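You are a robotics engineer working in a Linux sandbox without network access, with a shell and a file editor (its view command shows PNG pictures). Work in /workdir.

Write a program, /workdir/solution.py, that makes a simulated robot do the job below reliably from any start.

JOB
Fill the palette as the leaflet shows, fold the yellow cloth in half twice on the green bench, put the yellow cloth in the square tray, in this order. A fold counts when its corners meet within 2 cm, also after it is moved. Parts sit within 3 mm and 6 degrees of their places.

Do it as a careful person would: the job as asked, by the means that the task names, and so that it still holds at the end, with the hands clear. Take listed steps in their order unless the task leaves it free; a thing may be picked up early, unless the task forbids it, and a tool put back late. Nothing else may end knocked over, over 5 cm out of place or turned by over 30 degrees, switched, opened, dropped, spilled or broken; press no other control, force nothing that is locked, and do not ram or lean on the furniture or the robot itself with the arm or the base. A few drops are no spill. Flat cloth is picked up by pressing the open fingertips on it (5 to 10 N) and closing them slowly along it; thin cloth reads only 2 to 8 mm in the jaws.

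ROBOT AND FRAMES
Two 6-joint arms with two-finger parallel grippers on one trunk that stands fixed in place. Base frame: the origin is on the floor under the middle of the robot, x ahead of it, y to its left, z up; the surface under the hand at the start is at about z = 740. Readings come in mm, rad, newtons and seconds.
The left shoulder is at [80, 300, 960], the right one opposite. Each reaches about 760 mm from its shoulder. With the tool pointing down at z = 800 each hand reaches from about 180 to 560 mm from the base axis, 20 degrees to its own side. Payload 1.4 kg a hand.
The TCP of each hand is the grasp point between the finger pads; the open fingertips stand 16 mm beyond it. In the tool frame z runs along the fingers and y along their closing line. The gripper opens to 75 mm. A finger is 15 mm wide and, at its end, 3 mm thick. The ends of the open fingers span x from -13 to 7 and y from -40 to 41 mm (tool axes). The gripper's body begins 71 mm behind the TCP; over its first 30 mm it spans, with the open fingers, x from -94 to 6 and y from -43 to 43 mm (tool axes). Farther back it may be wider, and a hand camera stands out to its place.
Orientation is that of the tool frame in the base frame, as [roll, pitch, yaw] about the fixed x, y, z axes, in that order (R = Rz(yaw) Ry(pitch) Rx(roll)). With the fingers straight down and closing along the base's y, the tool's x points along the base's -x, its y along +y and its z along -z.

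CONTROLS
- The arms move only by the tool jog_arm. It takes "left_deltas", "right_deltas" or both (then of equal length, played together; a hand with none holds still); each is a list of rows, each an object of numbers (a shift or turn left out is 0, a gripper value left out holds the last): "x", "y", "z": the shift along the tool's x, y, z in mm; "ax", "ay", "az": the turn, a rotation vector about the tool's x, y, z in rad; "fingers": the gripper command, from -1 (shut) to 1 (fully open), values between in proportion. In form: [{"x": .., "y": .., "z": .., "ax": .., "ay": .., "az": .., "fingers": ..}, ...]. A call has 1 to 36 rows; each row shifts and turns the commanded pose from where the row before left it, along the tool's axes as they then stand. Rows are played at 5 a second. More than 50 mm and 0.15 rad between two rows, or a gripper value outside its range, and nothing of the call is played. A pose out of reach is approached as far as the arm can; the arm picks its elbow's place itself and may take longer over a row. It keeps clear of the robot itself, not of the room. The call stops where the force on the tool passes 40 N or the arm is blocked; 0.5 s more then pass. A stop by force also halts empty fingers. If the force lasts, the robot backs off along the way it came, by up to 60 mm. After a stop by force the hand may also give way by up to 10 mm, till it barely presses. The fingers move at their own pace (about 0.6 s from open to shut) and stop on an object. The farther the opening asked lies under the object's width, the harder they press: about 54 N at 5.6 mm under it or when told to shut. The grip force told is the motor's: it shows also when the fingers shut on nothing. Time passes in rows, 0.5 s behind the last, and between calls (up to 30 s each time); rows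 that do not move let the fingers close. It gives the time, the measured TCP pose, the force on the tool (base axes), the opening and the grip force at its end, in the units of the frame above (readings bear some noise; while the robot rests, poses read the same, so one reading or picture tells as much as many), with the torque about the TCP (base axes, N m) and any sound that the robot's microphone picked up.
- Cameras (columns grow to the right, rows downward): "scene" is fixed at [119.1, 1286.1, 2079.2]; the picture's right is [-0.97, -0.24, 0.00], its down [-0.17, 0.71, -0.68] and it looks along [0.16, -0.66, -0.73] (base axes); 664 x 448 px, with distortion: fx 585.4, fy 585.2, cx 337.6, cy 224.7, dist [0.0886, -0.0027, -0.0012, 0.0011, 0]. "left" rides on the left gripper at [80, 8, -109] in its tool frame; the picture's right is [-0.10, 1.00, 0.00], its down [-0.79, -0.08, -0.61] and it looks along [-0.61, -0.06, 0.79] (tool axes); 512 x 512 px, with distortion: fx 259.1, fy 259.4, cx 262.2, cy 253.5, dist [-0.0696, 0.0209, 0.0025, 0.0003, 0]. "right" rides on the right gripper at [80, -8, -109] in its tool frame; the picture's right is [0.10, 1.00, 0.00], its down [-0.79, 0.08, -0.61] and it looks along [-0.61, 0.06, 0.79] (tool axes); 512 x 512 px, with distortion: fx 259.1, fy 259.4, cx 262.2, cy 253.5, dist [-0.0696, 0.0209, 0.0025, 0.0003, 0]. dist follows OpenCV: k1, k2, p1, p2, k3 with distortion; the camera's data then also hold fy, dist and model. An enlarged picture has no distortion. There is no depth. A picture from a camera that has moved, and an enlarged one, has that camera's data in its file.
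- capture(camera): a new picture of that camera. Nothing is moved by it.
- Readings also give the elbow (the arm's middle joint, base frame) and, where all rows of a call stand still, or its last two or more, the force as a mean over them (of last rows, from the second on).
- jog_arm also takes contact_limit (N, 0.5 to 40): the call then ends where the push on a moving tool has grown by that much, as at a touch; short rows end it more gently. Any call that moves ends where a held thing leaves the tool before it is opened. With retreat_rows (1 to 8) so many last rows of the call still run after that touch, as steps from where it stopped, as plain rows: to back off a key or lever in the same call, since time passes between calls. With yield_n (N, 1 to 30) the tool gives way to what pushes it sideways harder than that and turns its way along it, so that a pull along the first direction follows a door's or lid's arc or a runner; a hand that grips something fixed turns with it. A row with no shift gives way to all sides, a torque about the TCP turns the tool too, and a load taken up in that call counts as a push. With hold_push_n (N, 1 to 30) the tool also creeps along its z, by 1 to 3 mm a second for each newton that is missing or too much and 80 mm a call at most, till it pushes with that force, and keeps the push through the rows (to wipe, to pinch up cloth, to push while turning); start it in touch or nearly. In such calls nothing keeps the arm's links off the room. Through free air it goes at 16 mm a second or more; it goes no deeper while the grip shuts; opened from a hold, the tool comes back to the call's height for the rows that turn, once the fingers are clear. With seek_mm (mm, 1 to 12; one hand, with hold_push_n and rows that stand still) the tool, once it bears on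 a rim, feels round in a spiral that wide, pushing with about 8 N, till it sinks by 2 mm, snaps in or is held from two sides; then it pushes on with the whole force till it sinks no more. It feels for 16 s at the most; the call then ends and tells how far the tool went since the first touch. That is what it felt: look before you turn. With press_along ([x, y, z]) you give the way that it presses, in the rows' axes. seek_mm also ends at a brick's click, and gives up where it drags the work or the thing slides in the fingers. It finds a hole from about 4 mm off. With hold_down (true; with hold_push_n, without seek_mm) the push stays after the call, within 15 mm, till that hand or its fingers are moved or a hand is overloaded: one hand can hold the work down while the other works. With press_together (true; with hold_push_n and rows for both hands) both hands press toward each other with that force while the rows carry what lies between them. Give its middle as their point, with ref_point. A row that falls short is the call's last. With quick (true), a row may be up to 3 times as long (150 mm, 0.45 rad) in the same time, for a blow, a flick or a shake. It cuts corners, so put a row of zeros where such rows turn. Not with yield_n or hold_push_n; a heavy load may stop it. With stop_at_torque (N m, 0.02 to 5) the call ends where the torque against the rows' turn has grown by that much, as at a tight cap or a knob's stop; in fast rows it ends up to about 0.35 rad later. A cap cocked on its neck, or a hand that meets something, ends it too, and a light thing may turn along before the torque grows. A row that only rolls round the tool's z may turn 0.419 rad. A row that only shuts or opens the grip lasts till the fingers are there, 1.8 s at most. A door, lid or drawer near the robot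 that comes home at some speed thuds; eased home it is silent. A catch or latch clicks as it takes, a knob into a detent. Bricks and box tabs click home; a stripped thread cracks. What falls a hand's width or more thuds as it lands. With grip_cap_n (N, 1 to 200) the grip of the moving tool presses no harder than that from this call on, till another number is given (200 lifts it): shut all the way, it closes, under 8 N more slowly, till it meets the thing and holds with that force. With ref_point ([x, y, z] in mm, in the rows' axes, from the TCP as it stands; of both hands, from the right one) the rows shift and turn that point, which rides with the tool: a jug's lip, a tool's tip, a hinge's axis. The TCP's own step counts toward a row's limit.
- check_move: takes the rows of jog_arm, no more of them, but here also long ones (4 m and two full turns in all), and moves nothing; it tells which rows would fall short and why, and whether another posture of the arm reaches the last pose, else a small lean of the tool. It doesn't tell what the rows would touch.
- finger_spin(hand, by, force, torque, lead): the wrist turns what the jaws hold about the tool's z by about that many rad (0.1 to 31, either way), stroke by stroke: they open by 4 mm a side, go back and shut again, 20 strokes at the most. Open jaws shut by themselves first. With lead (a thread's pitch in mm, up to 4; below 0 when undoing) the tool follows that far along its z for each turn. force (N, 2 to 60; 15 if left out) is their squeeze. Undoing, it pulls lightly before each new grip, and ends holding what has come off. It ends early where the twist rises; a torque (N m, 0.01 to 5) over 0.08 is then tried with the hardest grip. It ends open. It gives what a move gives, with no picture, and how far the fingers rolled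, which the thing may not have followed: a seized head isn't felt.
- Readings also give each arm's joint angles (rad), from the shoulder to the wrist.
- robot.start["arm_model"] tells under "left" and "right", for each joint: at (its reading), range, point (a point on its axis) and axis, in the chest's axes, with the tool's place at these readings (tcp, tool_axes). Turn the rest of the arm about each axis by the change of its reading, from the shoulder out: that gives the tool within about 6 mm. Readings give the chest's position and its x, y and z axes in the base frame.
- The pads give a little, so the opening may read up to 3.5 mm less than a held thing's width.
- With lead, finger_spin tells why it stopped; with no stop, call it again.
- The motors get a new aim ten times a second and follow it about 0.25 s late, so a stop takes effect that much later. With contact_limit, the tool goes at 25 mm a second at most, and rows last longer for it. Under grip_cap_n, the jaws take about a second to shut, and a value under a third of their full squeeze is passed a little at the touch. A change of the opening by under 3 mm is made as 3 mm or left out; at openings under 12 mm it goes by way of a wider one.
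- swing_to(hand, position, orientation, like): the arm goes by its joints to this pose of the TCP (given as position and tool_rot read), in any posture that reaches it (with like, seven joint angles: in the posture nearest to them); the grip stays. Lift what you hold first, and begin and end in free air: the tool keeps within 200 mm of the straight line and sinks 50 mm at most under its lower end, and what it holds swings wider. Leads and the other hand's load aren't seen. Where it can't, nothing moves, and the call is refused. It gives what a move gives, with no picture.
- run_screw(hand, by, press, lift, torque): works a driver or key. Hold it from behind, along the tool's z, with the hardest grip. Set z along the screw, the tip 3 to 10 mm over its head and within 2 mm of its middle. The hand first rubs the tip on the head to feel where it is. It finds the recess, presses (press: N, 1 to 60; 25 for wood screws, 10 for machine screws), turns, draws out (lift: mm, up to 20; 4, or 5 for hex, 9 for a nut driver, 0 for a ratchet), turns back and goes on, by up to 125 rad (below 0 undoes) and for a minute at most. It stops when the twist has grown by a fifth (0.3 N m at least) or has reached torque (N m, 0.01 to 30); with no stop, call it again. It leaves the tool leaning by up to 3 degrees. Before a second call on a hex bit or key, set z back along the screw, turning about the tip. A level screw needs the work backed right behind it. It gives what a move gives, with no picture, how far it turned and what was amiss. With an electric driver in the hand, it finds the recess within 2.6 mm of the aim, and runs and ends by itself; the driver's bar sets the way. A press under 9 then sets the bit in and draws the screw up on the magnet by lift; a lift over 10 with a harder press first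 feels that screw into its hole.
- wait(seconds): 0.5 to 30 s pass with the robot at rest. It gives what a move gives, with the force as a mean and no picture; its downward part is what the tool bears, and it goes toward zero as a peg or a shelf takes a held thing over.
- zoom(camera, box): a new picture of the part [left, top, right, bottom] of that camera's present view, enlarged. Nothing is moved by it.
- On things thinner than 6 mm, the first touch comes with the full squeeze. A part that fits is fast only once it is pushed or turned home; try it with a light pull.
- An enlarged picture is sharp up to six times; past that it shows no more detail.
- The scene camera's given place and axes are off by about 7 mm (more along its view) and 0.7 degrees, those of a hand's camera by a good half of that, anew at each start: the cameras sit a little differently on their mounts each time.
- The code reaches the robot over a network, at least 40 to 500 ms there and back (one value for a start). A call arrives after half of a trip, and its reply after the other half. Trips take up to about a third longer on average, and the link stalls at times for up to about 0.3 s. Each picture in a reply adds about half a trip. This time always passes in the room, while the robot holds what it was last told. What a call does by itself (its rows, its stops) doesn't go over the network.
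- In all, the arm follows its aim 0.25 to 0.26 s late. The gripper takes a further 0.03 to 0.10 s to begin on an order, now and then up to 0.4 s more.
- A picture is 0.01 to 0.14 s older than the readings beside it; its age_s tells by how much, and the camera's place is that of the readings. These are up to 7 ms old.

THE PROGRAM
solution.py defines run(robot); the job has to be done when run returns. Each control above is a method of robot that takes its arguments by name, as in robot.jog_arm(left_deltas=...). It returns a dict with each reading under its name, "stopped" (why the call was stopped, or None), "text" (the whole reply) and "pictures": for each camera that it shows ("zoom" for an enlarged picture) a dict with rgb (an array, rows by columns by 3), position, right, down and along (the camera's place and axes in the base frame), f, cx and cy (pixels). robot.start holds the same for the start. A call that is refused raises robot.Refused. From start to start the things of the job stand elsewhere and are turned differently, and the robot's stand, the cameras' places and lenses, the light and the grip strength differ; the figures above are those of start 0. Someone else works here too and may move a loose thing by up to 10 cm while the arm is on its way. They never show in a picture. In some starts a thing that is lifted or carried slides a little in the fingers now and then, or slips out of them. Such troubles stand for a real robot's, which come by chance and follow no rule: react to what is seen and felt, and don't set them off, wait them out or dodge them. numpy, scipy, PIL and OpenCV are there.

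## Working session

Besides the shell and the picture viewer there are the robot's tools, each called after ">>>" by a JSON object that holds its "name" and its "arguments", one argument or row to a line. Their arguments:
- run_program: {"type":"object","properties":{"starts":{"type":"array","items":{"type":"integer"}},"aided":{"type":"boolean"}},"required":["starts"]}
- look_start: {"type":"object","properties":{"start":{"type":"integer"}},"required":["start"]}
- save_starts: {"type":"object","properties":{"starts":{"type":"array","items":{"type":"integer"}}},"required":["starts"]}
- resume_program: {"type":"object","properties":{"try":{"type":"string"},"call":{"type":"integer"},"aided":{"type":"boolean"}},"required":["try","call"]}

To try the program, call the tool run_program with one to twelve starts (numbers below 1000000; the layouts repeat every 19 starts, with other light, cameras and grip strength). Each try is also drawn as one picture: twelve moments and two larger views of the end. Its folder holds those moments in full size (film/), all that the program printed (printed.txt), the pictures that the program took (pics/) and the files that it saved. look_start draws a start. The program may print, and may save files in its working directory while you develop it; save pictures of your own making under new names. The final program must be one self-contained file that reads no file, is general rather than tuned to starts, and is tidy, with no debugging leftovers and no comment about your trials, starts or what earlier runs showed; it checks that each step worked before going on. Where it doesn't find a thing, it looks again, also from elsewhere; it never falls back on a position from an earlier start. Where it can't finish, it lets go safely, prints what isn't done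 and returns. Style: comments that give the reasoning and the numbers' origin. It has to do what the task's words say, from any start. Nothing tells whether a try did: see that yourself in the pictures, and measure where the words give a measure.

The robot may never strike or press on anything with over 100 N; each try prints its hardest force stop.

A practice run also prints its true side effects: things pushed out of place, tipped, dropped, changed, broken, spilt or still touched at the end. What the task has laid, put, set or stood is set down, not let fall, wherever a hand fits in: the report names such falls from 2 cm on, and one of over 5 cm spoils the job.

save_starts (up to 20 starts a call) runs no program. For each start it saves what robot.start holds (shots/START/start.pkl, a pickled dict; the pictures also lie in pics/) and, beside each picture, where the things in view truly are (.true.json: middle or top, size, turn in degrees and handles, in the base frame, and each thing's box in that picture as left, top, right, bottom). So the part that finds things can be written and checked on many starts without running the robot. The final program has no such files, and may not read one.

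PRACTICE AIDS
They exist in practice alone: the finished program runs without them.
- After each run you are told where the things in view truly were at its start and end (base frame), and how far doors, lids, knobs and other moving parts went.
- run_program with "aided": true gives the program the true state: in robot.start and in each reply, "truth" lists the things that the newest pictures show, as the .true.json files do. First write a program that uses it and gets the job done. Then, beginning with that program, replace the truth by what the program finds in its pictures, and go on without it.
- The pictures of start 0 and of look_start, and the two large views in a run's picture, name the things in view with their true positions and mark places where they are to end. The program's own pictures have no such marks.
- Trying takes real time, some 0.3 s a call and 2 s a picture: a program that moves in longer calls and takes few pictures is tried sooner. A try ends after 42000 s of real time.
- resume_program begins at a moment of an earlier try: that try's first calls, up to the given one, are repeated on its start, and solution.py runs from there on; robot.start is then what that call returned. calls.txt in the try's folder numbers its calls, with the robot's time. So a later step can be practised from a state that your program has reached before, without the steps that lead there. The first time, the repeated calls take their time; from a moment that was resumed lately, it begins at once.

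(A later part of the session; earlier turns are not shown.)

```bash
cd /workdir; cat exp/e20.py exp/dev.py exp/cl.py
```

```text
ORDER=[0,2,6,9,10,13,14,19,21,28,4,7]; N=ORDER.index(START) if START in ORDER else int(os.environ.get('N',0))
DEV_H=[24,32,40][N%3]; DEV_W=[30,44][N//3%2]; DEV_TAUT=(57,76)
DEV_ORDER=1; DEV_ALONG=[32,45][N%2]; DEV_BITE=40; DEV_H2=[24,32][N//4%2]; DEV_SHORT=DEV_H2/8+1; DEV_W2=[24,36][N//2%2]
def DEV_HEM(corners):
    C=own(); H=C[np.argsort(C[:,2])[:2]]
    note('   hem',[(t,t-min(H,key=lambda p:norm(p-t))) for t in corners.values()],'log',len(LOG)-2)
def dev_clear(F):
    "carries pans that lie in the cloth's place onto the palette"
    rig=F.rig; a=rig.left; k=0
    for n,t in list(TRUTH.items()):
        if 'paint' not in n or t['centre'][1]>F.place[1]+SIDE/2+32 or F.bench.grid.sample(F.bench.to_cloth,np.array([t['centre']]))[0]<1 or t['centre'][1]>F.palette[1,3]-112 and t['centre'][1]>F.place[1]+SIDE/2+20: continue
        p=np.array(t['centre'],float); T=stance(F.bench,a,at_height(p,max(744,t['foot_top_z'][1]-12)),t['yaw']*DEG)
        if T is None: continue
        rig.move(a,above(a,BENCH+70),above(a,BENCH+70,T),shifted(T,UP*25),opening=42); rig.play({a:[T]},step=15); rig.fingers([a],0)
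        rig.play({a:[above(a,BENCH+70),leaning(a,apply(F.palette,[-60+45*(k%3),25-50*(k//3),0])*[1,1,0]+UP*(BENCH+70),0),leaning(a,apply(F.palette,[-60+45*(k%3),25-50*(k//3),0])*[1,1,0]+UP*(BENCH+24),0)]}); rig.fingers([a],45); k+=1
    rig.move(a,above(a)); note('cleared',k)
def stack(): 
    C=own(); return at_height(C.mean(0),BENCH)
def views(F,arm,p):
    rig=F.rig
    for yaw,lean in ((0.3,0.0),(-1.3,0.35)):
        T=camera_on(arm,hand_down(yaw,lean),p,190,(0,-0.35)); T=above(arm,BENCH+60,T)
        if F.bench.allows(arm,T,BENCH+40,0.04): rig.move(arm,T,opening=JAW); rig.look(arm,p,150)
def pat_ridge(F,tips):
    "open fingers press on the near edge's ridge at four places"
    rig=F.rig; line=tips[0]-tips[1]; mid=at_height((tips[0]+tips[1])/2,BENCH); yaw=heading(line)-np.pi/2
    T={a:leaning(a,mid+unit(at_height(line,0))*a.side*98,yaw) for a in rig.arms}
    rig.move_both({a:[above(a,BENCH+60),shifted(T[a],UP*55),shifted(T[a],UP*28)] for a in T},opening=70)
    rig.play({a:[shifted(T[a],UP*(1 if a is rig.left else -2))] for a in T},step=10,loaded=True); report('  patting')
    rig.play({a:[shifted(T[a],UP*50)] for a in T},step=20)
def gather(F,low,way):
    rig=F.rig; a=rig.left; far=np.cross(way,UP); C=own(); reach=(C-low)@way
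    opening=float(np.clip(reach.max()-reach.min()+30,36,60)); rim=at_height(low,BENCH)+way*reach.max()+far*(max((C-low)@far)+18)
    T=eased(a,on_tips(rim-way*(opening/2-BEYOND),hand_down(heading(way)-np.pi/2)))
    rig.move(a,above(a,BENCH+70),above(a,BENCH+70,T),above(a,BENCH+35,T),opening=opening)
    pinch(rig,a,T,opening,PRESS,-way,4*LAYER); report('  gathered'); note('   w',a.width,'opening',opening,'slid',tips_of(a.pose)-tips_of(T))
    F.let_go([a],28)
def spread_and_fold(F,mid):
    rig=F.rig
    for rnd in range(5):
        TAG[0]='round%d'%rnd
        try:
            see(F,mid); near=F.near_edge(); note('NEAR',near is not None)
            for k,(holds,way) in enumerate([(near,-1)]*bool(near)+F.pairs()[:8]):
                grips=F.grips_for(holds)
                if grips: break
            note('PAIR',k,way,[(bool(h.end.flat),round(float(h.end.merit),1),int(norm(own()-h.end.point).argmin()),round(norm(own()-h.end.point).min())) for h in holds.values()])
            F.take(grips,holds); mid=F.place
            clean=way<0 and all(h.end.flat and a.width<ONE_LAYER for a,h in holds.items())
            half=F.hang(F.hem if clean else F.place[0]-100*way)
            if clean and half>120:
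                TAG[0]='fold1'
                if F.fold_once(half): return rnd
            F.lay_out(half,way)
        except Disturbed as e:
            note('TROUBLE',e,[(f.name,f.lineno) for f in traceback.extract_tb(e.__traceback__)][1:]); F.put_down(); mid=F.cloth.middle
def main(rig,pal):
    LIMIT[:]=[rig.robot.time+520,3,time.time()-T0+3400]; F=Folder(rig,pal); L,R=rig.arms
    TAG[0]='room'; F.make_room(); mid=F.bench.grid.points(BENCH)[F.bench.cloth].mean(0); dev_clear(F)
    rnd=spread_and_fold(F,mid)
    if rnd is None: print('not flat'); return
    tips=[tips_of(a.pose) for a in rig.arms]; D0=report('DROPPED'); rig.look(R,at_height(tips[1],BENCH),200)
    C=own(); C=C[np.argsort(C[:,1])]; ridge=max(abs(C[0,0]-C[1,0]),abs(C[2,0]-C[3,0]))
    if N%3==0 or ridge>11: pat_ridge(F,tips)
    c=see(F,at_height([F.hem+80,F.place[1]],BENCH)); D=report('FOLD1'); print('rounds',rnd,'H',DEV_H,DEV_W,'fold1',np.round(D0[:2]),np.round(D[:2]),'call',rig.robot.calls,round(time.time()-T0))
    if D[1]>60: return
    f=c.frame(); way=unit(f[2]+f[3]-f[0]-f[1])
    TAG[0]='fold2'; low=F.fold_again(); TAG[0]='stack'; rig.move(R,above(R),parked(R)); views(F,L,low)
    D=report('FOLD2'); print('fold2',DEV_ORDER,DEV_ALONG,DEV_H2,DEV_W2,np.round(D),'call',rig.robot.calls,round(time.time()-T0))
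    if D[-1]<60:
        TAG[0]='gather'; gather(F,low,way); views(F,L,low); print('gather',np.round(report('GATHER')))
    TAG[0]='square'; c=see(F,low+[75,-75,0]); note('  square',c.lies_as(SIDE/2,SIDE/2))
    if D[-1]>80: return
    TAG[0]='tray'; F.put_in_tray()
    rig.move(R,above(R)); hover(rig,F.bench,R,F.tray[:3,3],330); rig.look(R,F.tray[:3,3],300); print('tray',np.round(report('TRAY')),'call',rig.robot.calls)


# ---- dev helpers
import pickle,time,os,traceback
np.set_printoptions(precision=1,suppress=True,linewidth=200)
LOG=[]; TAG=['']; TRUTH={}; LIMIT=[900,3,3000]; TROUBLES=[0]; T0=time.time()
class Spy:
    def __init__(s,robot): s.r=robot; s.start=robot.start; s.Refused=robot.Refused; s.time=robot.start.get('time',0); s.note(robot.start); s.last=robot.start
    def note(s,r):
        for t in r.get('truth') or []:
            if 'centre' in t: TRUTH[t['name']]=t
        s.time=r.get('time',s.time); s.last=r
        if 'time' in r: s.reading=r
    def __getattr__(s,n):
        f=getattr(s.r,n)
        def g(**k):
            s.calls=s.__dict__.get('calls',0)+1
            if s.time-s.start.get('time',0)>LIMIT[0] or time.time()-T0>LIMIT[2]: raise KeyboardInterrupt('watchdog time')
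            if TROUBLES[0]>LIMIT[1]: raise KeyboardInterrupt('watchdog troubles')
            r=f(**k); s.note(r)
            if 'time' in r and 'yellow cloth' in TRUTH: print(s.calls,TAG[0],r['time'],r['left_position'],r['right_position'],r['left_gripper_width'],r['right_gripper_width'],r['left_ft_force'][2],r['right_ft_force'][2],TRUTH['yellow cloth']['own_corners'],file=open('trace.txt','a'))
            odd=[x for x in r if len(x)>22 and 'joint' not in x and 'times' not in x]
            if odd or r.get('stopped'): note('  call',s.calls,n,r.get('stopped'),[(x,r[x]) for x in odd])
            return r
        return g
_look=Rig.look
def look(self,arm,*a):
    v=_look(self,arm,*a)
    LOG.append(dict(cam=arm.name,tag=TAG[0],pic=dict(rgb=v.rgb,f=v.focal[0],fy=v.focal[1],cx=v.centre[0],cy=v.centre[1],dist=v.dist),read=v.read,width=v.width,errors=arm.errors.copy(),given=arm.given_mount,wb=arm.white_balance,
        truth={k:dict(t) for k,t in TRUTH.items()},time=self.robot.time,call=self.robot.__dict__.get('calls',0),poses={a.name:a.pose for a in self.arms},widths={a.name:a.width for a in self.arms}))
    v.index=len(LOG)-1
    return v
Rig.look=look
def save(**k): pickle.dump(LOG,open('log.pkl','wb')); pickle.dump(k,open('state.pkl','wb'))
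def true_pose(name):
    t=TRUTH[name]; return pose(t['centre'],rot_z(t['yaw']*DEG))
START=int(os.path.basename(os.getcwd()).split('start')[-1].split('_')[0]) if 'start' in os.path.basename(os.getcwd()) else -1
def setup(robot,fresh=False):
    "rig with the calibration cached for this start"
    robot=Spy(robot); f=f'/workdir/cal/{START}.pkl'
    if os.path.exists(f) and not fresh:
        c=pickle.load(open(f,'rb'))
        if 'left' not in robot.start.get('pictures',{}) or 'right' not in robot.start['pictures']:
            robot.start=dict(robot.wait(seconds=.5)); robot.start['pictures']={n:dict(p,rgb=np.zeros((512,512,3),'u1')) for n,p in c['pics'].items()}
        rig=Rig(robot)
        for a in rig.arms: a.given_mount=c[a.name]['given']; a.set_errors(c[a.name]['errors']); a.white_balance=c[a.name]['wb']
        return rig,c['pal']
    rig=Rig(robot); TAG[0]='cal'; pal=calibrate(rig)
    pics={n:{k:v for k,v in robot.start['pictures'][n].items() if k!='rgb'} for n in ('left','right')}
    c={a.name:dict(given=a.given_mount,errors=a.errors,wb=a.white_balance) for a in rig.arms}|dict(pal=pal,pics=pics)
    pickle.dump(c,open('cal.pkl','wb'))
    try: pickle.dump(c,open(f,'wb'))
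    except Exception as e: print('cannot cache',e)
    return rig,pal
def scene(rig,box=None,tag=None):
    p=(rig.robot.capture(camera='scene')['pictures']['scene'] if box is None else rig.robot.zoom(camera='scene',box=box)['pictures']['zoom'])
    LOG.append(dict(cam='scene',tag=tag or TAG[0],pic=p,truth={k:dict(t) for k,t in TRUTH.items()},time=rig.robot.time,call=rig.robot.calls))
def scene_at(rig,p,size=500,tag=None):
    c=rig.robot.start['pictures'].get('scene') or pickle.load(open(f'/workdir/shots/{START}/start.pkl','rb'))['pictures']['scene']
    q=apply(inverse(camera_pose(c)),p); u=q[:2]/q[2]*c['f']+[c['cx'],c['cy']]; h=size/2/q[2]*c['f']
    u=np.clip(u,h,[664-h,448-h]); scene(rig,[int(u[0]-h),int(u[1]-h),int(u[0]+h),int(u[1]+h)],tag)
def own(): return np.array(TRUTH['yellow cloth']['own_corners'])
def run(robot):
    t0=time.time(); rig=None
    try:
        rig,pal=setup(robot); main(rig,pal)
    except (Exception,KeyboardInterrupt) as e:
        tb=traceback.extract_tb(e.__traceback__); print('EXC',repr(e)[:150],[(f.name,f.lineno) for f in tb][1:])
    finally:
        save(**STATE); print('real',round(time.time()-t0),rig and rig.robot.time)
STATE={}
def note(*a):
    TROUBLES[0]+=str(a[0]).startswith('TROUBLE'); print(*a,file=open('notes.txt','a'))
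def pan_errs(pans):
    o=[]
    for p in pans:
        tn=min([k for k in TRUTH if 'paint' in k],key=lambda k:norm(p.middle-TRUTH[k]['centre'])); u=TRUTH[tn]
        o.append(f"{p.hue}/{tn.split()[0]} {p.middle-u['centre']} {np.arccos(p.pose[2,2])/DEG:.0f}/{u['tilt']} {p.shade:.2f}")
    return o
def report(tag):
    C=own(); t=TRUTH['yellow cloth']; D=sorted(norm(C[i]-C[j]) for i in range(4) for j in range(i))
    note(tag,C.astype(int).tolist(),'d',np.round(D).astype(int),t['lies_open'],t['top_z'])
    return D
def DEV_PANS(points):
    return np.any([norm(points[...,:2]-t['centre'][:2])<18 for k,t in TRUTH.items() if 'paint' in k],axis=0)
def see(F,mid):
    F.cloth=c=see_cloth(F.rig,mid); f=c.frame(); report('SEEN')
    note('  area %.2f'%(c.area/SIDE**2),c.whole,norm(f-np.roll(f,1,0)),'call',F.rig.robot.calls,'log',len(LOG),'t',F.rig.robot.time)
    for k in c.corners: note('    ',k.point[:2],'h %.0f doubt %.1f true %.0f'%(k.height,k.doubt,norm(own()[:,:2]-k.point[:2]).min()))
    return c
import json
RNG=np.random.default_rng(START+1000*int(os.path.basename(os.getcwd())[:3]) if START>=0 else 0)
def DEV_PINCH(layers,corner):
    o,w=[[(-6,42),(8,32),(8,44)],[(-10,46),(8,40)],None,[(-12,62),(8,50)]][layers-1][RNG.integers(3 if layers==1 else 2)]
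    return o,w,float(RNG.choice([5,9]))
def DEV_TRIAL(arm,corner,point,inward,**k):
    C=own(); s=np.sign(arm.pose[:3,1]@inward) or 1; H=apply(inverse(arm.pose),C)*[1,s,1]; H=H[np.argsort(norm(H))][:k['layers']]
    k=dict(k,tag=TAG[0],arm=arm.name[0],x=point[0],y=point[1],doubt=corner.doubt,w1=arm.width,log=len(LOG)-1)
    k={a:(round(float(b),1) if not isinstance(b,str) else b) for a,b in k.items()}; k['held']=H.round().astype(int).tolist()
    print(json.dumps(k),file=open('trials.txt','a')); note('  pinch',k['arm'],k['outer'],k['open'],k['force'],'w',k['w0'],k['w1'],k['held'])
class TrueCorner:
    def __init__(s,p,mid): s.point=at_height(p,BENCH); s.inward=unit(at_height(mid-p,0)); s.height=0; s.doubt=0
def true_flat():
    C=own(); S=norm(C-np.roll(C,1,0)); m=C.mean(0)
    if S.min()<275 or TRUTH['yellow cloth']['lies_open']<0.92 or C[:,2].max()>756: return None
    C=sorted(C,key=lambda c:heading(c-m))
    return [TrueCorner(c,m) for c in C] if abs(heading(C[1]-C[0]))<0.3 else None
```

```bash
cd /workdir; cat src/10_base.py src/35_bench.py
```

```text
import cv2
import numpy as np
from scipy import ndimage
from scipy.optimize import least_squares
from scipy.spatial.transform import Rotation

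# Lengths are in mm and angles in rad. A pose is a 4 x 4 matrix in the base frame.
DEG = np.pi / 180
UP = np.array([0.0, 0.0, 1.0])
BENCH = 740.0  # height of the bench top; the calibration takes it as its datum


class GiveUp(Exception):
    """A step can't be done."""


class Disturbed(Exception):
    """A move didn't run as planned; the step has to look again and start over."""


# ------------------------------------------------------------------ geometry

def rot_x(a):
    c, s = np.cos(a), np.sin(a)
    return np.array([[1, 0, 0], [0, c, -s], [0, s, c]])


def rot_y(a):
    c, s = np.cos(a), np.sin(a)
    return np.array([[c, 0, s], [0, 1, 0], [-s, 0, c]])


def rot_z(a):
    c, s = np.cos(a), np.sin(a)
    return np.array([[c, -s, 0], [s, c, 0], [0, 0, 1]])


def rot(vector):
    return cv2.Rodrigues(np.array(vector, float))[0]


def rot_vector(R):
    return Rotation.from_matrix(R).as_rotvec()


def pose(p=(0, 0, 0), R=np.eye(3)):
    T = np.eye(4)
    T[:3, :3], T[:3, 3] = R, p
    return T


def inverse(T):
    return pose(-T[:3, :3].T @ T[:3, 3], T[:3, :3].T)


def apply(T, points):
    return np.asarray(points, float) @ T[:3, :3].T + T[:3, 3]


def shifted(T, by):
    return pose(T[:3, 3] + by, T[:3, :3])


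def norm(v):
    return np.linalg.norm(v, axis=-1)


def unit(v):
    v = np.asarray(v, float)
    return v / np.maximum(norm(v), 1e-9)[..., None]


def heading(v):
    return np.arctan2(v[1], v[0])


def level(angle):
    """The level unit vector with that heading."""
    return np.array([np.cos(angle), np.sin(angle), 0.0])


def wrap(angle):
    return (angle + np.pi) % (2 * np.pi) - np.pi


def at_height(xy, z):
    return np.array([xy[0], xy[1], z], float)


def hand_down(yaw, lean=0.0, toward=None):
    """Fingers down with the camera looking along `yaw`, then leant so that they point `toward` a heading."""
    toward = yaw if toward is None else toward
    return rot_z(toward) @ rot_y(-lean) @ rot_z(yaw - toward) @ rot_y(np.pi)


# ------------------------------------------------------------------ the arms

# Link lengths of robot.start["arm_model"], brought to zero angles. Joints: base yaw, three
# parallel pitches, wrist yaw, roll. The left arm is the mirror image of the right one.
UPPER_ARM, FOREARM, WRIST, SHOULDER_OUT = 264.0, np.array([-60.0, 0, 245.0]), 74.0, 20.0
WRIST_TO_TCP = np.array([44.0, 0, 166.3])
# The joints' ranges. The arm is straight at an elbow angle of 0.24 rad; near that it jitters and may flip.
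JOINT_LOW = np.array([-2.5, -1.53, 0.45, -1.53, -1.53, -2.05])
JOINT_HIGH = np.array([2.5, 2.05, 3.05, 1.53, 1.53, 2.05])
ROW_MM, ROW_RAD, CALL_ROWS = 45.0, 0.135, 36  # just inside the limits of jog_arm
ROW_JOINT = 0.16  # what a joint follows in one row without falling behind
JAW = 75.0
# What the calibration expects of an arm (see Arm.set_errors), and the spread about it.
USUAL_ERRORS = np.r_[np.zeros(6), np.array([0.3, 0.1, 0.9]) * DEG, np.zeros(9)]
ERROR_SPREAD = np.r_[np.array([0.7, 0.6, 0.6, 2.0, 2.0, 3.0, 0.3, 0.3, 0.3]) * DEG,
                     np.full(3, 4.0), np.full(3, 0.4 * DEG), np.full(3, 4.0)]


def hand_points(opening):
    """Outermost points of a hand (tool axes): four of the fingertips, then finger roots, camera and wrist motors."""
    tip, root = opening / 2 + 2.5, max(43, opening / 2 + 30)
    return np.array([[x, side * y, z] for x, y, z in
                     [(6, tip, 16), (-4, tip, 16), (10, root, -68), (-94, root, -68), (98, 22, -95), (98, 22, -130),
                      (-95, 45, -170), (5, 45, -170), (-95, 45, -280), (5, 45, -280)] for side in (-1, 1)], float)


class Arm:
    """Kinematics of one arm, and the map between the poses that are read and the true ones."""

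    def __init__(self, name, start):
        self.name = name
        self.side = 1 if name == "left" else -1
        self.base = np.array([60.0, 300.0 * self.side, 960.0])
        self.update(start)
        self.aim = self.read                # the commanded pose, in the terms of the readings
        self.opening = self.width           # the commanded opening
        self.given_mount = inverse(self.read) @ camera_pose(start["pictures"][name])
        self.white_balance = np.ones(3, np.float32)
        self.set_errors(USUAL_ERRORS)
        self.lens = View(start["pictures"][name], self)

    def update(self, reply):
        turn = Rotation.from_euler("xyz", reply[self.name + "_tool_rot"]).as_matrix()
        self.read = pose(reply[self.name + "_position"], turn)
        self.width = reply[self.name + "_gripper_width"]
        self.force = np.array(reply[self.name + "_ft_force"])

    def set_errors(self, errors):
        """Six joint zero errors, three sags, the camera's shift and turn, and the TCP's error amid its work space."""
        self.errors = errors
        middle = self.joints(pose(self.base + [330, 0, -160], hand_down(0)))
        self.offset = errors[15:18] + (self.forward(middle) - self.forward(middle + self.bend(middle)))[:3, 3]
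        self.mount = pose(self.given_mount[:3, 3] + errors[9:12], rot(errors[12:15]) @ self.given_mount[:3, :3])

    def bend(self, q):
        """How far the links stand from their motors: a zero error, and a sag that grows with the lever."""
        upper, fore, hand = np.sin(q[1]), np.sin(q[1] + q[2] - 0.24), np.sin(q[1] + q[2] + q[3])
        levers = [0, upper + 0.6 * fore + 0.2 * hand - 0.8, fore + 0.3 * hand - 0.9, hand, 0, 0]
        return self.errors[:6] + np.r_[0, self.errors[6:9], 0, 0] * levers

    def forward(self, q):
        pitch = np.cumsum(q[1:4])
        wrist = (rot_y(pitch[0]) @ UP * UPPER_ARM + rot_y(pitch[1]) @ FOREARM
                 + rot_y(pitch[2]) @ UP * WRIST + [SHOULDER_OUT, 0, 0])
        R = rot_z(q[0]) @ rot_y(pitch[2]) @ rot_x(q[4]) @ rot_z(q[5])
        return pose(self.base + rot_z(q[0]) @ wrist + R @ WRIST_TO_TCP, R)

    def joints(self, T):
        """The elbow-up joint angles of a pose; too far away, they are those of the straight arm."""
        wrist = T[:3, 3] - T[:3, :3] @ WRIST_TO_TCP - self.base
        yaw = heading(wrist)
        M = rot_z(-yaw) @ T[:3, :3]
        pitch = np.arctan2(M[0, 2], M[2, 2]) % (2 * np.pi)
        out = norm(wrist[:2]) - SHOULDER_OUT - WRIST * np.sin(pitch)
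        up = wrist[2] - WRIST * np.cos(pitch)
        fore = norm(FOREARM)
        bow = np.arccos(np.clip((out ** 2 + up ** 2 - UPPER_ARM ** 2 - fore ** 2) / (2 * UPPER_ARM * fore), -1, 1))
        shoulder = np.arctan2(out, up) - np.arctan2(fore * np.sin(bow), UPPER_ARM + fore * np.cos(bow))
        elbow = bow + np.arctan2(-FOREARM[0], FOREARM[2])
        return np.array([yaw, shoulder, elbow, pitch - shoulder - elbow,
                         -np.arcsin(np.clip(M[1, 2], -1, 1)), np.arctan2(M[1, 0], M[1, 1])])

    def true_of(self, read):
        q = self.joints(read)
        return shifted(self.forward(q + self.bend(q)), self.offset)

    def motors_for(self, T):
        q = self.joints(shifted(T, -self.offset))
        return q - self.bend(q - self.bend(q))

    def read_of(self, T):
        return self.forward(self.motors_for(T))

    def slack(self, T):
        """How far (rad) the nearest joint is from its end at a true pose; below 0 it is out of reach."""
        q = self.joints(shifted(T, -self.offset))
        both = np.array([q, q - self.bend(q)])  # the links have their stops, the motors their ranges
        # Near the straight arm, the elbow turns about three times as fast as the other joints.
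        return min((both - JOINT_LOW).min(), (JOINT_HIGH - both).min(), (q[2] - JOINT_LOW[2]) / 3)

    def within_reach(self, T):
        """A waypoint in free air, or the nearest that the joints allow."""
        if self.slack(T) > 0.02:
            return T
        q = np.clip(self.joints(shifted(T, -self.offset)), JOINT_LOW + 0.12, JOINT_HIGH - 0.12)
        return shifted(self.forward(q), self.offset)

    @property
    def pose(self):
        return self.true_of(self.read)

    @property
    def goal(self):
        """The true pose that the present command stands for."""
        return self.true_of(self.aim)

    def between(self, start, q_end, share):
        """A straight line for the TCP, with the turn of a move by joints, which never winds the wrist up."""
        q_start = self.joints(start)
        by_joints = self.forward(q_start + share * (q_end - q_start))
        straight = pose((1 - share) * start[:3, 3] + share * self.forward(q_end)[:3, 3], by_joints[:3, :3])
        for part in np.linspace(1, 0, 11):
            T = shifted(by_joints, part * (straight[:3, 3] - by_joints[:3, 3]))
            q = self.joints(T)
            if np.all(q > JOINT_LOW) and np.all(q < JOINT_HIGH):
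                break
        return T


class Rig:
    """The robot: moves in true poses, and pictures with true camera poses."""

    def __init__(self, robot):
        self.robot = robot
        self.left, self.right = Arm("left", robot.start), Arm("right", robot.start)
        self.arms = (self.left, self.right)
        self.moved = False

    def other(self, arm):
        return self.right if arm is self.left else self.left

    def take(self, reply):
        for arm in self.arms:
            arm.update(reply)
        return reply

    def wait(self, seconds=0.5):
        self.take(self.robot.wait(seconds=seconds))

    def rest(self):
        """Waits till the hands stand still. Once they were seen to swing, one calm reading may be chance."""
        needed = int(self.moved)
        for _ in range(12):
            if needed == 0:
                break
            before = [arm.read for arm in self.arms]
            self.wait()
            gone = max(norm(arm.read[:3, 3] - T[:3, 3]) for arm, T in zip(self.arms, before))
            needed = needed - 1 if gone < 0.5 else 1 + (gone > 1.5)
        self.moved = False

    def send(self, rows, **options):
        """Plays rows ({arm: list}); gives why they were stopped, or None."""
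        self.moved = True
        for first in range(0, len(next(iter(rows.values()))), CALL_ROWS):
            deltas = {arm.name + "_deltas": part[first:first + CALL_ROWS] for arm, part in rows.items()}
            reply = self.take(self.robot.jog_arm(**deltas, **options))
            if reply["stopped"] or "out of reach" in reply["text"]:
                return reply["stopped"] or "the hand fell short"
        return None

    def play(self, paths, step=ROW_MM, opening=None, loaded=False, **options):
        """Moves the arms together through true poses ({arm: [poses]}), `step` mm a row at most.

        `loaded` tells that the hands are meant to end held back by something.
        """
        aims = {arm: [arm.aim] for arm in paths}
        for ends in zip(*paths.values()):
            if any(arm.slack(T) < 0 for arm, T in zip(paths, ends)):
                raise Disturbed("a pose is out of reach")
            goals = [arm.motors_for(T) for arm, T in zip(paths, ends)]
            count = 1
            while True:
                legs = [[aims[arm][-1]] + [arm.between(aims[arm][-1], q, (i + 1) / count) for i in range(count)]
                        for arm, q in zip(paths, goals)]
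                steps = [inverse(a) @ b for leg in legs for a, b in zip(leg, leg[1:])]
                turns = [np.abs(np.diff([arm.joints(T) for T in leg], axis=0)).max() for arm, leg in zip(paths, legs)]
                excess = max(max(norm(d[:3, 3]) / step, norm(rot_vector(d[:3, :3])) / ROW_RAD) for d in steps)
                excess = max(excess, min(max(turns) / ROW_JOINT, 30 / count)) / (3 if options.get("quick") else 1)
                if excess <= 1:
                    break
                count = int(np.ceil(count * excess))
            for arm, leg in zip(paths, legs):
                aims[arm] += leg[1:]
        rows = {}
        for arm, chain in aims.items():
            if opening is not None:
                arm.opening = opening
            steps = [inverse(a) @ b for a, b in zip(chain, chain[1:])]
            rows[arm] = [row(d[:3, 3], rot_vector(d[:3, :3]), arm.opening) for d in steps]
        stopped = self.send(rows, **options)
        for arm, chain in aims.items():
            # The robot doesn't tell its command, and shifts it at stops and after pressing. In free
            # air the tool rests within 5 mm of it, so the readings draw the belief back.
            miss = inverse(chain[-1]) @ arm.read
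            share = 1.0 if stopped else 0.0 if loaded else 1.0 if norm(miss[:3, 3]) > 7 else 0.4
            arm.aim = chain[-1] @ pose(share * miss[:3, 3], rot(share * rot_vector(miss[:3, :3])))
        return stopped

    def move_both(self, paths, **options):
        stopped = self.play(paths, **options)
        if stopped:
            raise Disturbed(stopped)

    def move(self, arm, *path, **options):
        self.move_both({arm: list(path)}, **options)

    def settle(self, goals, within=1.5, tries=4):
        """Takes out what the joints' friction leaves between the hands and their poses ({arm: pose})."""
        for _ in range(tries):
            off = {arm: [T] for arm, T in goals.items() if norm(T[:3, 3] - arm.pose[:3, 3]) > within}
            if not off:
                return
            for arm in off:
                arm.aim = arm.read
            self.move_both(off)

    def fingers(self, arms, opening, rows=1, **options):
        """Brings the jaws to an opening, evenly over so many rows."""
        steps = {arm: [{"fingers": finger_command(w)} for w in np.linspace(arm.opening, opening, rows + 1)[1:]] for arm in arms}
        for arm in arms:
            arm.opening = opening
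        return self.send(steps, **options)

    def look(self, arm, point=None, span=None):
        """A picture of a hand's camera; with a point, enlarged so that it is `span` mm wide there."""
        self.rest()  # a picture is older than the pose that comes with it
        if point is None:
            picture = self.robot.capture(camera=arm.name)["pictures"][arm.name]
        else:
            local = apply(inverse(arm.pose @ arm.mount), point)
            half = np.clip(span / 2 * arm.lens.focal[0] / norm(local), 43, 255)
            middle = np.clip(arm.lens.pixels(local), half, 512 - half)
            box = [int(v) for v in (*(middle - half), *(middle + half))]
            picture = self.robot.zoom(camera=arm.name, box=box)["pictures"]["zoom"]
        arm.read = camera_pose(picture) @ inverse(arm.given_mount)
        return View(picture, arm)


def finger_command(opening):
    return float(np.clip(2 * opening / JAW - 1, -1, 1))


def row(shift, turn, opening):
    return dict(zip(("x", "y", "z", "ax", "ay", "az", "fingers"), map(float, [*shift, *turn, finger_command(opening)])))


def camera_pose(picture):
    axes = np.column_stack([picture["right"], picture["down"], picture["along"]])
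    return pose(picture["position"], Rotation.from_matrix(axes).as_matrix())


# ------------------------------------------------------------------ the bench

# Under white light the bench has a hue of 85 to 110 degrees and a saturation near 0.18; board
# and tray have 30 to 35 and 0.4 to 0.55, the cloth 37 to 50 (60 in a glare) and 0.6 or more.
TIPS = np.array([1.0, 0.0, 16.0])  # the middle of the fingertips' ends, in tool axes


def hue_and_saturation(colour):
    hsv = cv2.cvtColor(np.asarray(colour, np.float32).reshape(-1, 1, 3), cv2.COLOR_RGB2HSV).reshape(np.shape(colour))
    return hsv[..., 0], hsv[..., 1]


def materials(view):
    """Masks of the bench's green, of wood and of the cloth's yellow."""
    hue, saturation = hue_and_saturation(blur(view.colour, 0.7))
    clear = view.clear_of_hand()
    green = (hue > 62) & (hue < 135) & (saturation > 0.085) & (saturation < 0.32)
    yellow = (hue < 64) & (saturation > np.interp(hue, [33, 38, 50], [1.0, 0.55, 0.38]))
    wood = (hue > 27) & (hue < 42) & (saturation > 0.25) & (saturation < 0.66) & ~yellow
    return green & clear, wood & clear, yellow & clear


def depth_inside(mask, cell):
    """How far (mm) each cell of a mask lies from its edge."""
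    return cv2.distanceTransform(mask.astype(np.uint8), cv2.DIST_L2, cv2.DIST_MASK_PRECISE) * cell


def largest_part(mask):
    labels, count = ndimage.label(mask)
    return labels == np.bincount(labels.ravel(), minlength=2)[1:].argmax() + 1


def on_tips(point, R):
    """The TCP pose that puts the fingertips at a point."""
    return pose(point - R @ TIPS, R)


def tips_of(T):
    return apply(T, TIPS)


class Bench:
    """Maps of the bench, from pictures that both hands take from high above it."""

    grid = Grid((100, -600), (860, 760), 3.0)

    def __init__(self, views, palette):
        self.views, grid = views, self.grid
        votes = np.zeros((5,) + grid.shape)
        for view in views:
            green, wood, yellow = materials(view)
            # At half a pan's height, a cell is free air if bench or board shows behind it.
            for index, (mask, height) in enumerate([(green, 0), (wood, 9), (yellow, 5), (green | wood, 14), (view.clear_of_hand(), 14)]):
                votes[index] += view.from_above(mask, grid, BENCH + height)
        green, self.wood, yellow, free = votes[:4] > 0.5 * np.maximum(votes[4], 1)
        self.bare = ndimage.binary_opening(votes[0] > 0.5, iterations=2)
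        self.cloth = largest_part(ndimage.binary_opening(yellow, iterations=2))
        self.to_cloth = depth_inside(~self.cloth, grid.cell)
        points = grid.points(PALETTE_TOP)
        local = apply(inverse(palette), points)
        self.palette = within(local[..., 0], local[..., 1], np.add(PALETTE_HALF, 4))
        x, y = points[..., 0], points[..., 1]
        self.near = np.percentile(np.where(green, x, np.inf).min(1)[green.any(1)], 30)
        self.right_end = np.percentile(np.where(green, y, np.inf).min(0)[green.any(0)], 30)
        # All else that stands there is either large, as the leaflet and the shelves are, or may be a pan.
        standing = ~free & ~self.palette & (self.to_cloth > 6)
        solid = depth_inside(depth_inside(~standing, grid.cell) < 7, grid.cell) > 40
        self.large = depth_inside(~solid, grid.cell) < 36
        self.small = standing & ~self.large & (x > self.near)
        self.far = ndimage.minimum_filter1d(np.where(self.large & (x > 450), x, x.max()).min(1), 11)

    def has_room(self, points):
        """Whether points are clear of what stands at the back; the leaflet leans back by 0.73 mm a mm."""
        far = np.interp(points[:, 1], self.grid.low[1] + np.arange(len(self.far)) * self.grid.cell, self.far)
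        return np.all(points[:, 0] < far + 0.6 * (points[:, 2] - BENCH))

    def allows(self, arm, T, floor=BENCH + 30, margin=0.05, opening=JAW):
        """Whether the arm reaches T, with the hand's body above `floor` and all of the hand in free room."""
        body = apply(T, hand_points(opening)[4:])
        return body[:, 2].min() > floor and hand_is_clear(arm, T, BENCH - 25, margin, opening) and self.has_room(body)


def survey(rig, palette):
    """Looks over the whole bench with both hands, near to far, and parks them."""
    views = []
    rig.move_both({arm: [above(arm)] for arm in rig.arms}, opening=JAW)
    for x, z, lean in ((250, 1020, 0.0), (380, 1000, 0.15), (460, 1020, 0.42)):
        rig.move_both({arm: [pose([x, y, z], hand_down(0, lean))] for arm, y in zip(rig.arms, (330, -180))})
        views += [rig.look(arm) for arm in rig.arms]
    rig.move(rig.right, parked(rig.right))
    return Bench(views, palette)


def above(arm, height=BENCH + 130, T=None):
    """A pose, or the present one, raised till the fingertips are at a height; far out it also draws back."""
    low = arm.goal if T is None else T
    T = shifted(low, UP * max(0, height - tips_of(low)[2]))
    while arm.slack(T) < 0.02 and norm(T[:2, 3] - arm.base[:2]) > 300:
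        T = shifted(T, -5 * level(heading(T[:3, 3] - arm.base)))
    return T if arm.slack(T) >= 0 else arm.within_reach(low)


def draw_back(rig):
    """Raises both hands, and takes those that are near the middle out toward their own sides."""
    rig.move_both({arm: [above(arm, BENCH + 100)] for arm in rig.arms})
    rig.move_both({arm: [above(arm, BENCH + 130, shifted(arm.goal, [0, arm.side * max(0, 200 - arm.side * arm.goal[1, 3]), 0]))] for arm in rig.arms})


def hover(rig, bench, arm, point, distance, turn=0.0):
    """Brings a hand's camera to look at a point from as steeply above as it gets; tells whether it could."""
    outward = heading(point - arm.base)
    for lean in np.arange(0, 0.9, 0.08):
        for yaw in (turn, turn + 0.9, turn - 0.9, 1.7, -1.7):
            T = camera_on(arm, hand_down(outward + yaw, lean, outward), point, distance, (0, -0.55))
            if tips_of(T)[2] > BENCH + 70 and bench.allows(arm, T, BENCH + 90, 0.08):
                rig.move(arm, above(arm, min(tips_of(T)[2], BENCH + 100)), T)
                return True
    return False


def leaning(arm, tips, yaw, margin=0.08):
    """The fingertips at a point, the hand turned to `yaw` and leant outward no more than the reach needs."""
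    for lean in np.arange(0, 1.5, 0.05):
        T = on_tips(tips, hand_down(yaw, lean, heading(tips - arm.base)))
        if arm.slack(T) > margin:
            return T
    raise Disturbed("a point is out of reach")


def yaw_of(T):
    return heading(np.cross(T[:3, 1], UP))


def stances(bench, arm, tips, across):
    """The poses with the fingertips on a point and the jaws closing along a heading, each with its cost."""
    for yaw in (across - np.pi / 2, across + np.pi / 2):
        for lean in np.arange(-0.49, 0.71, 0.07):
            T = on_tips(tips, hand_down(yaw, lean))
            if bench.allows(arm, T, BENCH + 25, 0.07) and arm.slack(shifted(T, UP * 35)) > 0.02:
                yield abs(lean) + 0.2 * abs(arm.joints(T)[5]), T


def stance(bench, arm, tips, across):
    return min(stances(bench, arm, tips, across), key=lambda each: each[0], default=(0, None))[1]


def eased(arm, T):
    """A stance, leant about its closing line till the arm has room to press and to lift there."""
    for lean in sorted(np.arange(-6, 7) * 0.05, key=abs):
        leant = on_tips(tips_of(T), T[:3, :3] @ rot_y(lean))
        if min(arm.slack(shifted(leant, UP * up)) for up in (-5, 25)) > 0.04:
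            return leant
    raise Disturbed("a point is out of reach")


def pitched(T, way, angle):
    """A pose turned about its fingertips, so that the hand leans toward a level direction."""
    return on_tips(tips_of(T), rot(np.cross(UP, way) * angle) @ T[:3, :3])


def tilt_for(step, opening):
    """The tilt at which one fingertip stands `step` mm lower than the other; by 0.17 rad the cloth is caught."""
    return min(np.arctan2(step, opening + 3), 0.17)


def pinch(rig, arm, T, opening, force, way=None, step=0.0):
    """Presses the open fingertips on cloth from close above, and shuts them slowly along it.

    A level hand takes only the top layer. To take all layers at a rim that is `step` mm thick, the
    outer finger is kept that much lower, on the bench, and ploughs `way` toward the inner one.
    """
    way = level(heading(T[:3, 1])) if way is None else way
    T = pitched(T, -way, tilt_for(step, opening))
    rig.move(arm, shifted(T, UP * 10), step=20, opening=opening)
    rig.settle({arm: shifted(T, UP * 10)}, 1.5, 3)
    rig.play({arm: [shifted(T, -UP * 2)]}, step=6)
    down, forward, axis = np.array([-UP, way * (step > 0), np.cross(way, UP)]) @ T[:3, :3]

    def press(widths, turns):
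        rows = [row(forward * go / 2, axis * turn, width) for width, turn, go in zip(widths, turns, -np.diff(widths, prepend=widths[0]))]
        return rig.send({arm: rows}, hold_push_n=force, press_along=down.tolist(), ref_point=TIPS.tolist())

    press([opening] * 7, [0] * 7)  # the soft joints take two seconds to build up the push, and tilt the hand as they do
    for _ in range(3):
        widths = [opening, *np.linspace(opening, 0, int(opening / 4) + 1), 0]  # the jaws mangle steps under 3 mm
        tilt = np.arcsin(arm.pose[2, 1] * np.sign(arm.pose[:3, 1] @ way))
        stopped = press(widths, np.diff([tilt] + [tilt_for(step, width) for width in widths]))
        # The robot takes a ridge that shifts in the jaws for a thing that it has lost, and stops.
        if "left the tool" not in (stopped or ""):
            break
        opening = arm.width
    arm.opening, arm.aim = 0, arm.read


def draw_cloth_aside(rig, bench, height):
    """Takes the cloth where it is widest, and draws it to a bare place away from the pans."""
    grid, points = bench.grid, bench.grid.points(BENCH)
    middle = points[np.unravel_index(depth_inside(bench.cloth, grid.cell).argmax(), grid.shape)]
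    taken = depth_inside(bench.bare | (bench.to_cloth < 12), grid.cell) < 12
    # A hidden pan most likely lies under the cloth's side that is toward the palette.
    cost = 2.0 * taken + (bench.to_cloth < 35) * np.clip(0.3 + (points[..., 1] - middle[1]) / 100, 0, 1.5)
    moves = []
    for by in (length * level(angle) for length in (70, 100, 130) for angle in np.arange(0, 2 * np.pi, 0.25)):
        for arm in rig.arms:
            if norm((middle + by - arm.base)[:2]) < 540 and 270 < (middle + by)[0] < 510:
                moves.append((grid.sample(cost, points[bench.cloth] + by).mean() + norm(middle - arm.base) / 5000, arm, by))
    _, arm, by = min(moves, key=lambda move: move[0], default=(0, None, None))
    T = arm and stance(bench, arm, middle, heading(cv2.PCACompute(points[bench.cloth], None)[1][0]) + np.pi / 2)
    if T is None:
        raise Disturbed("the hand can't get at the cloth")
    note('aside', arm.name, middle, by)
    rig.move(rig.other(arm), above(rig.other(arm)), parked(rig.other(arm)))
    rig.move(arm, above(arm), above(arm, BENCH + 90, T), opening=55)
    pinch(rig, arm, T, 55, 5.0)
    rig.play({arm: [leaning(arm, middle + share * by + UP * z, yaw_of(T)) for share, z in ((0, height), (1, height), (1, 12))]}, step=25)
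    rig.fingers([arm], 55)
    rig.move(arm, above(arm), parked(arm))
```

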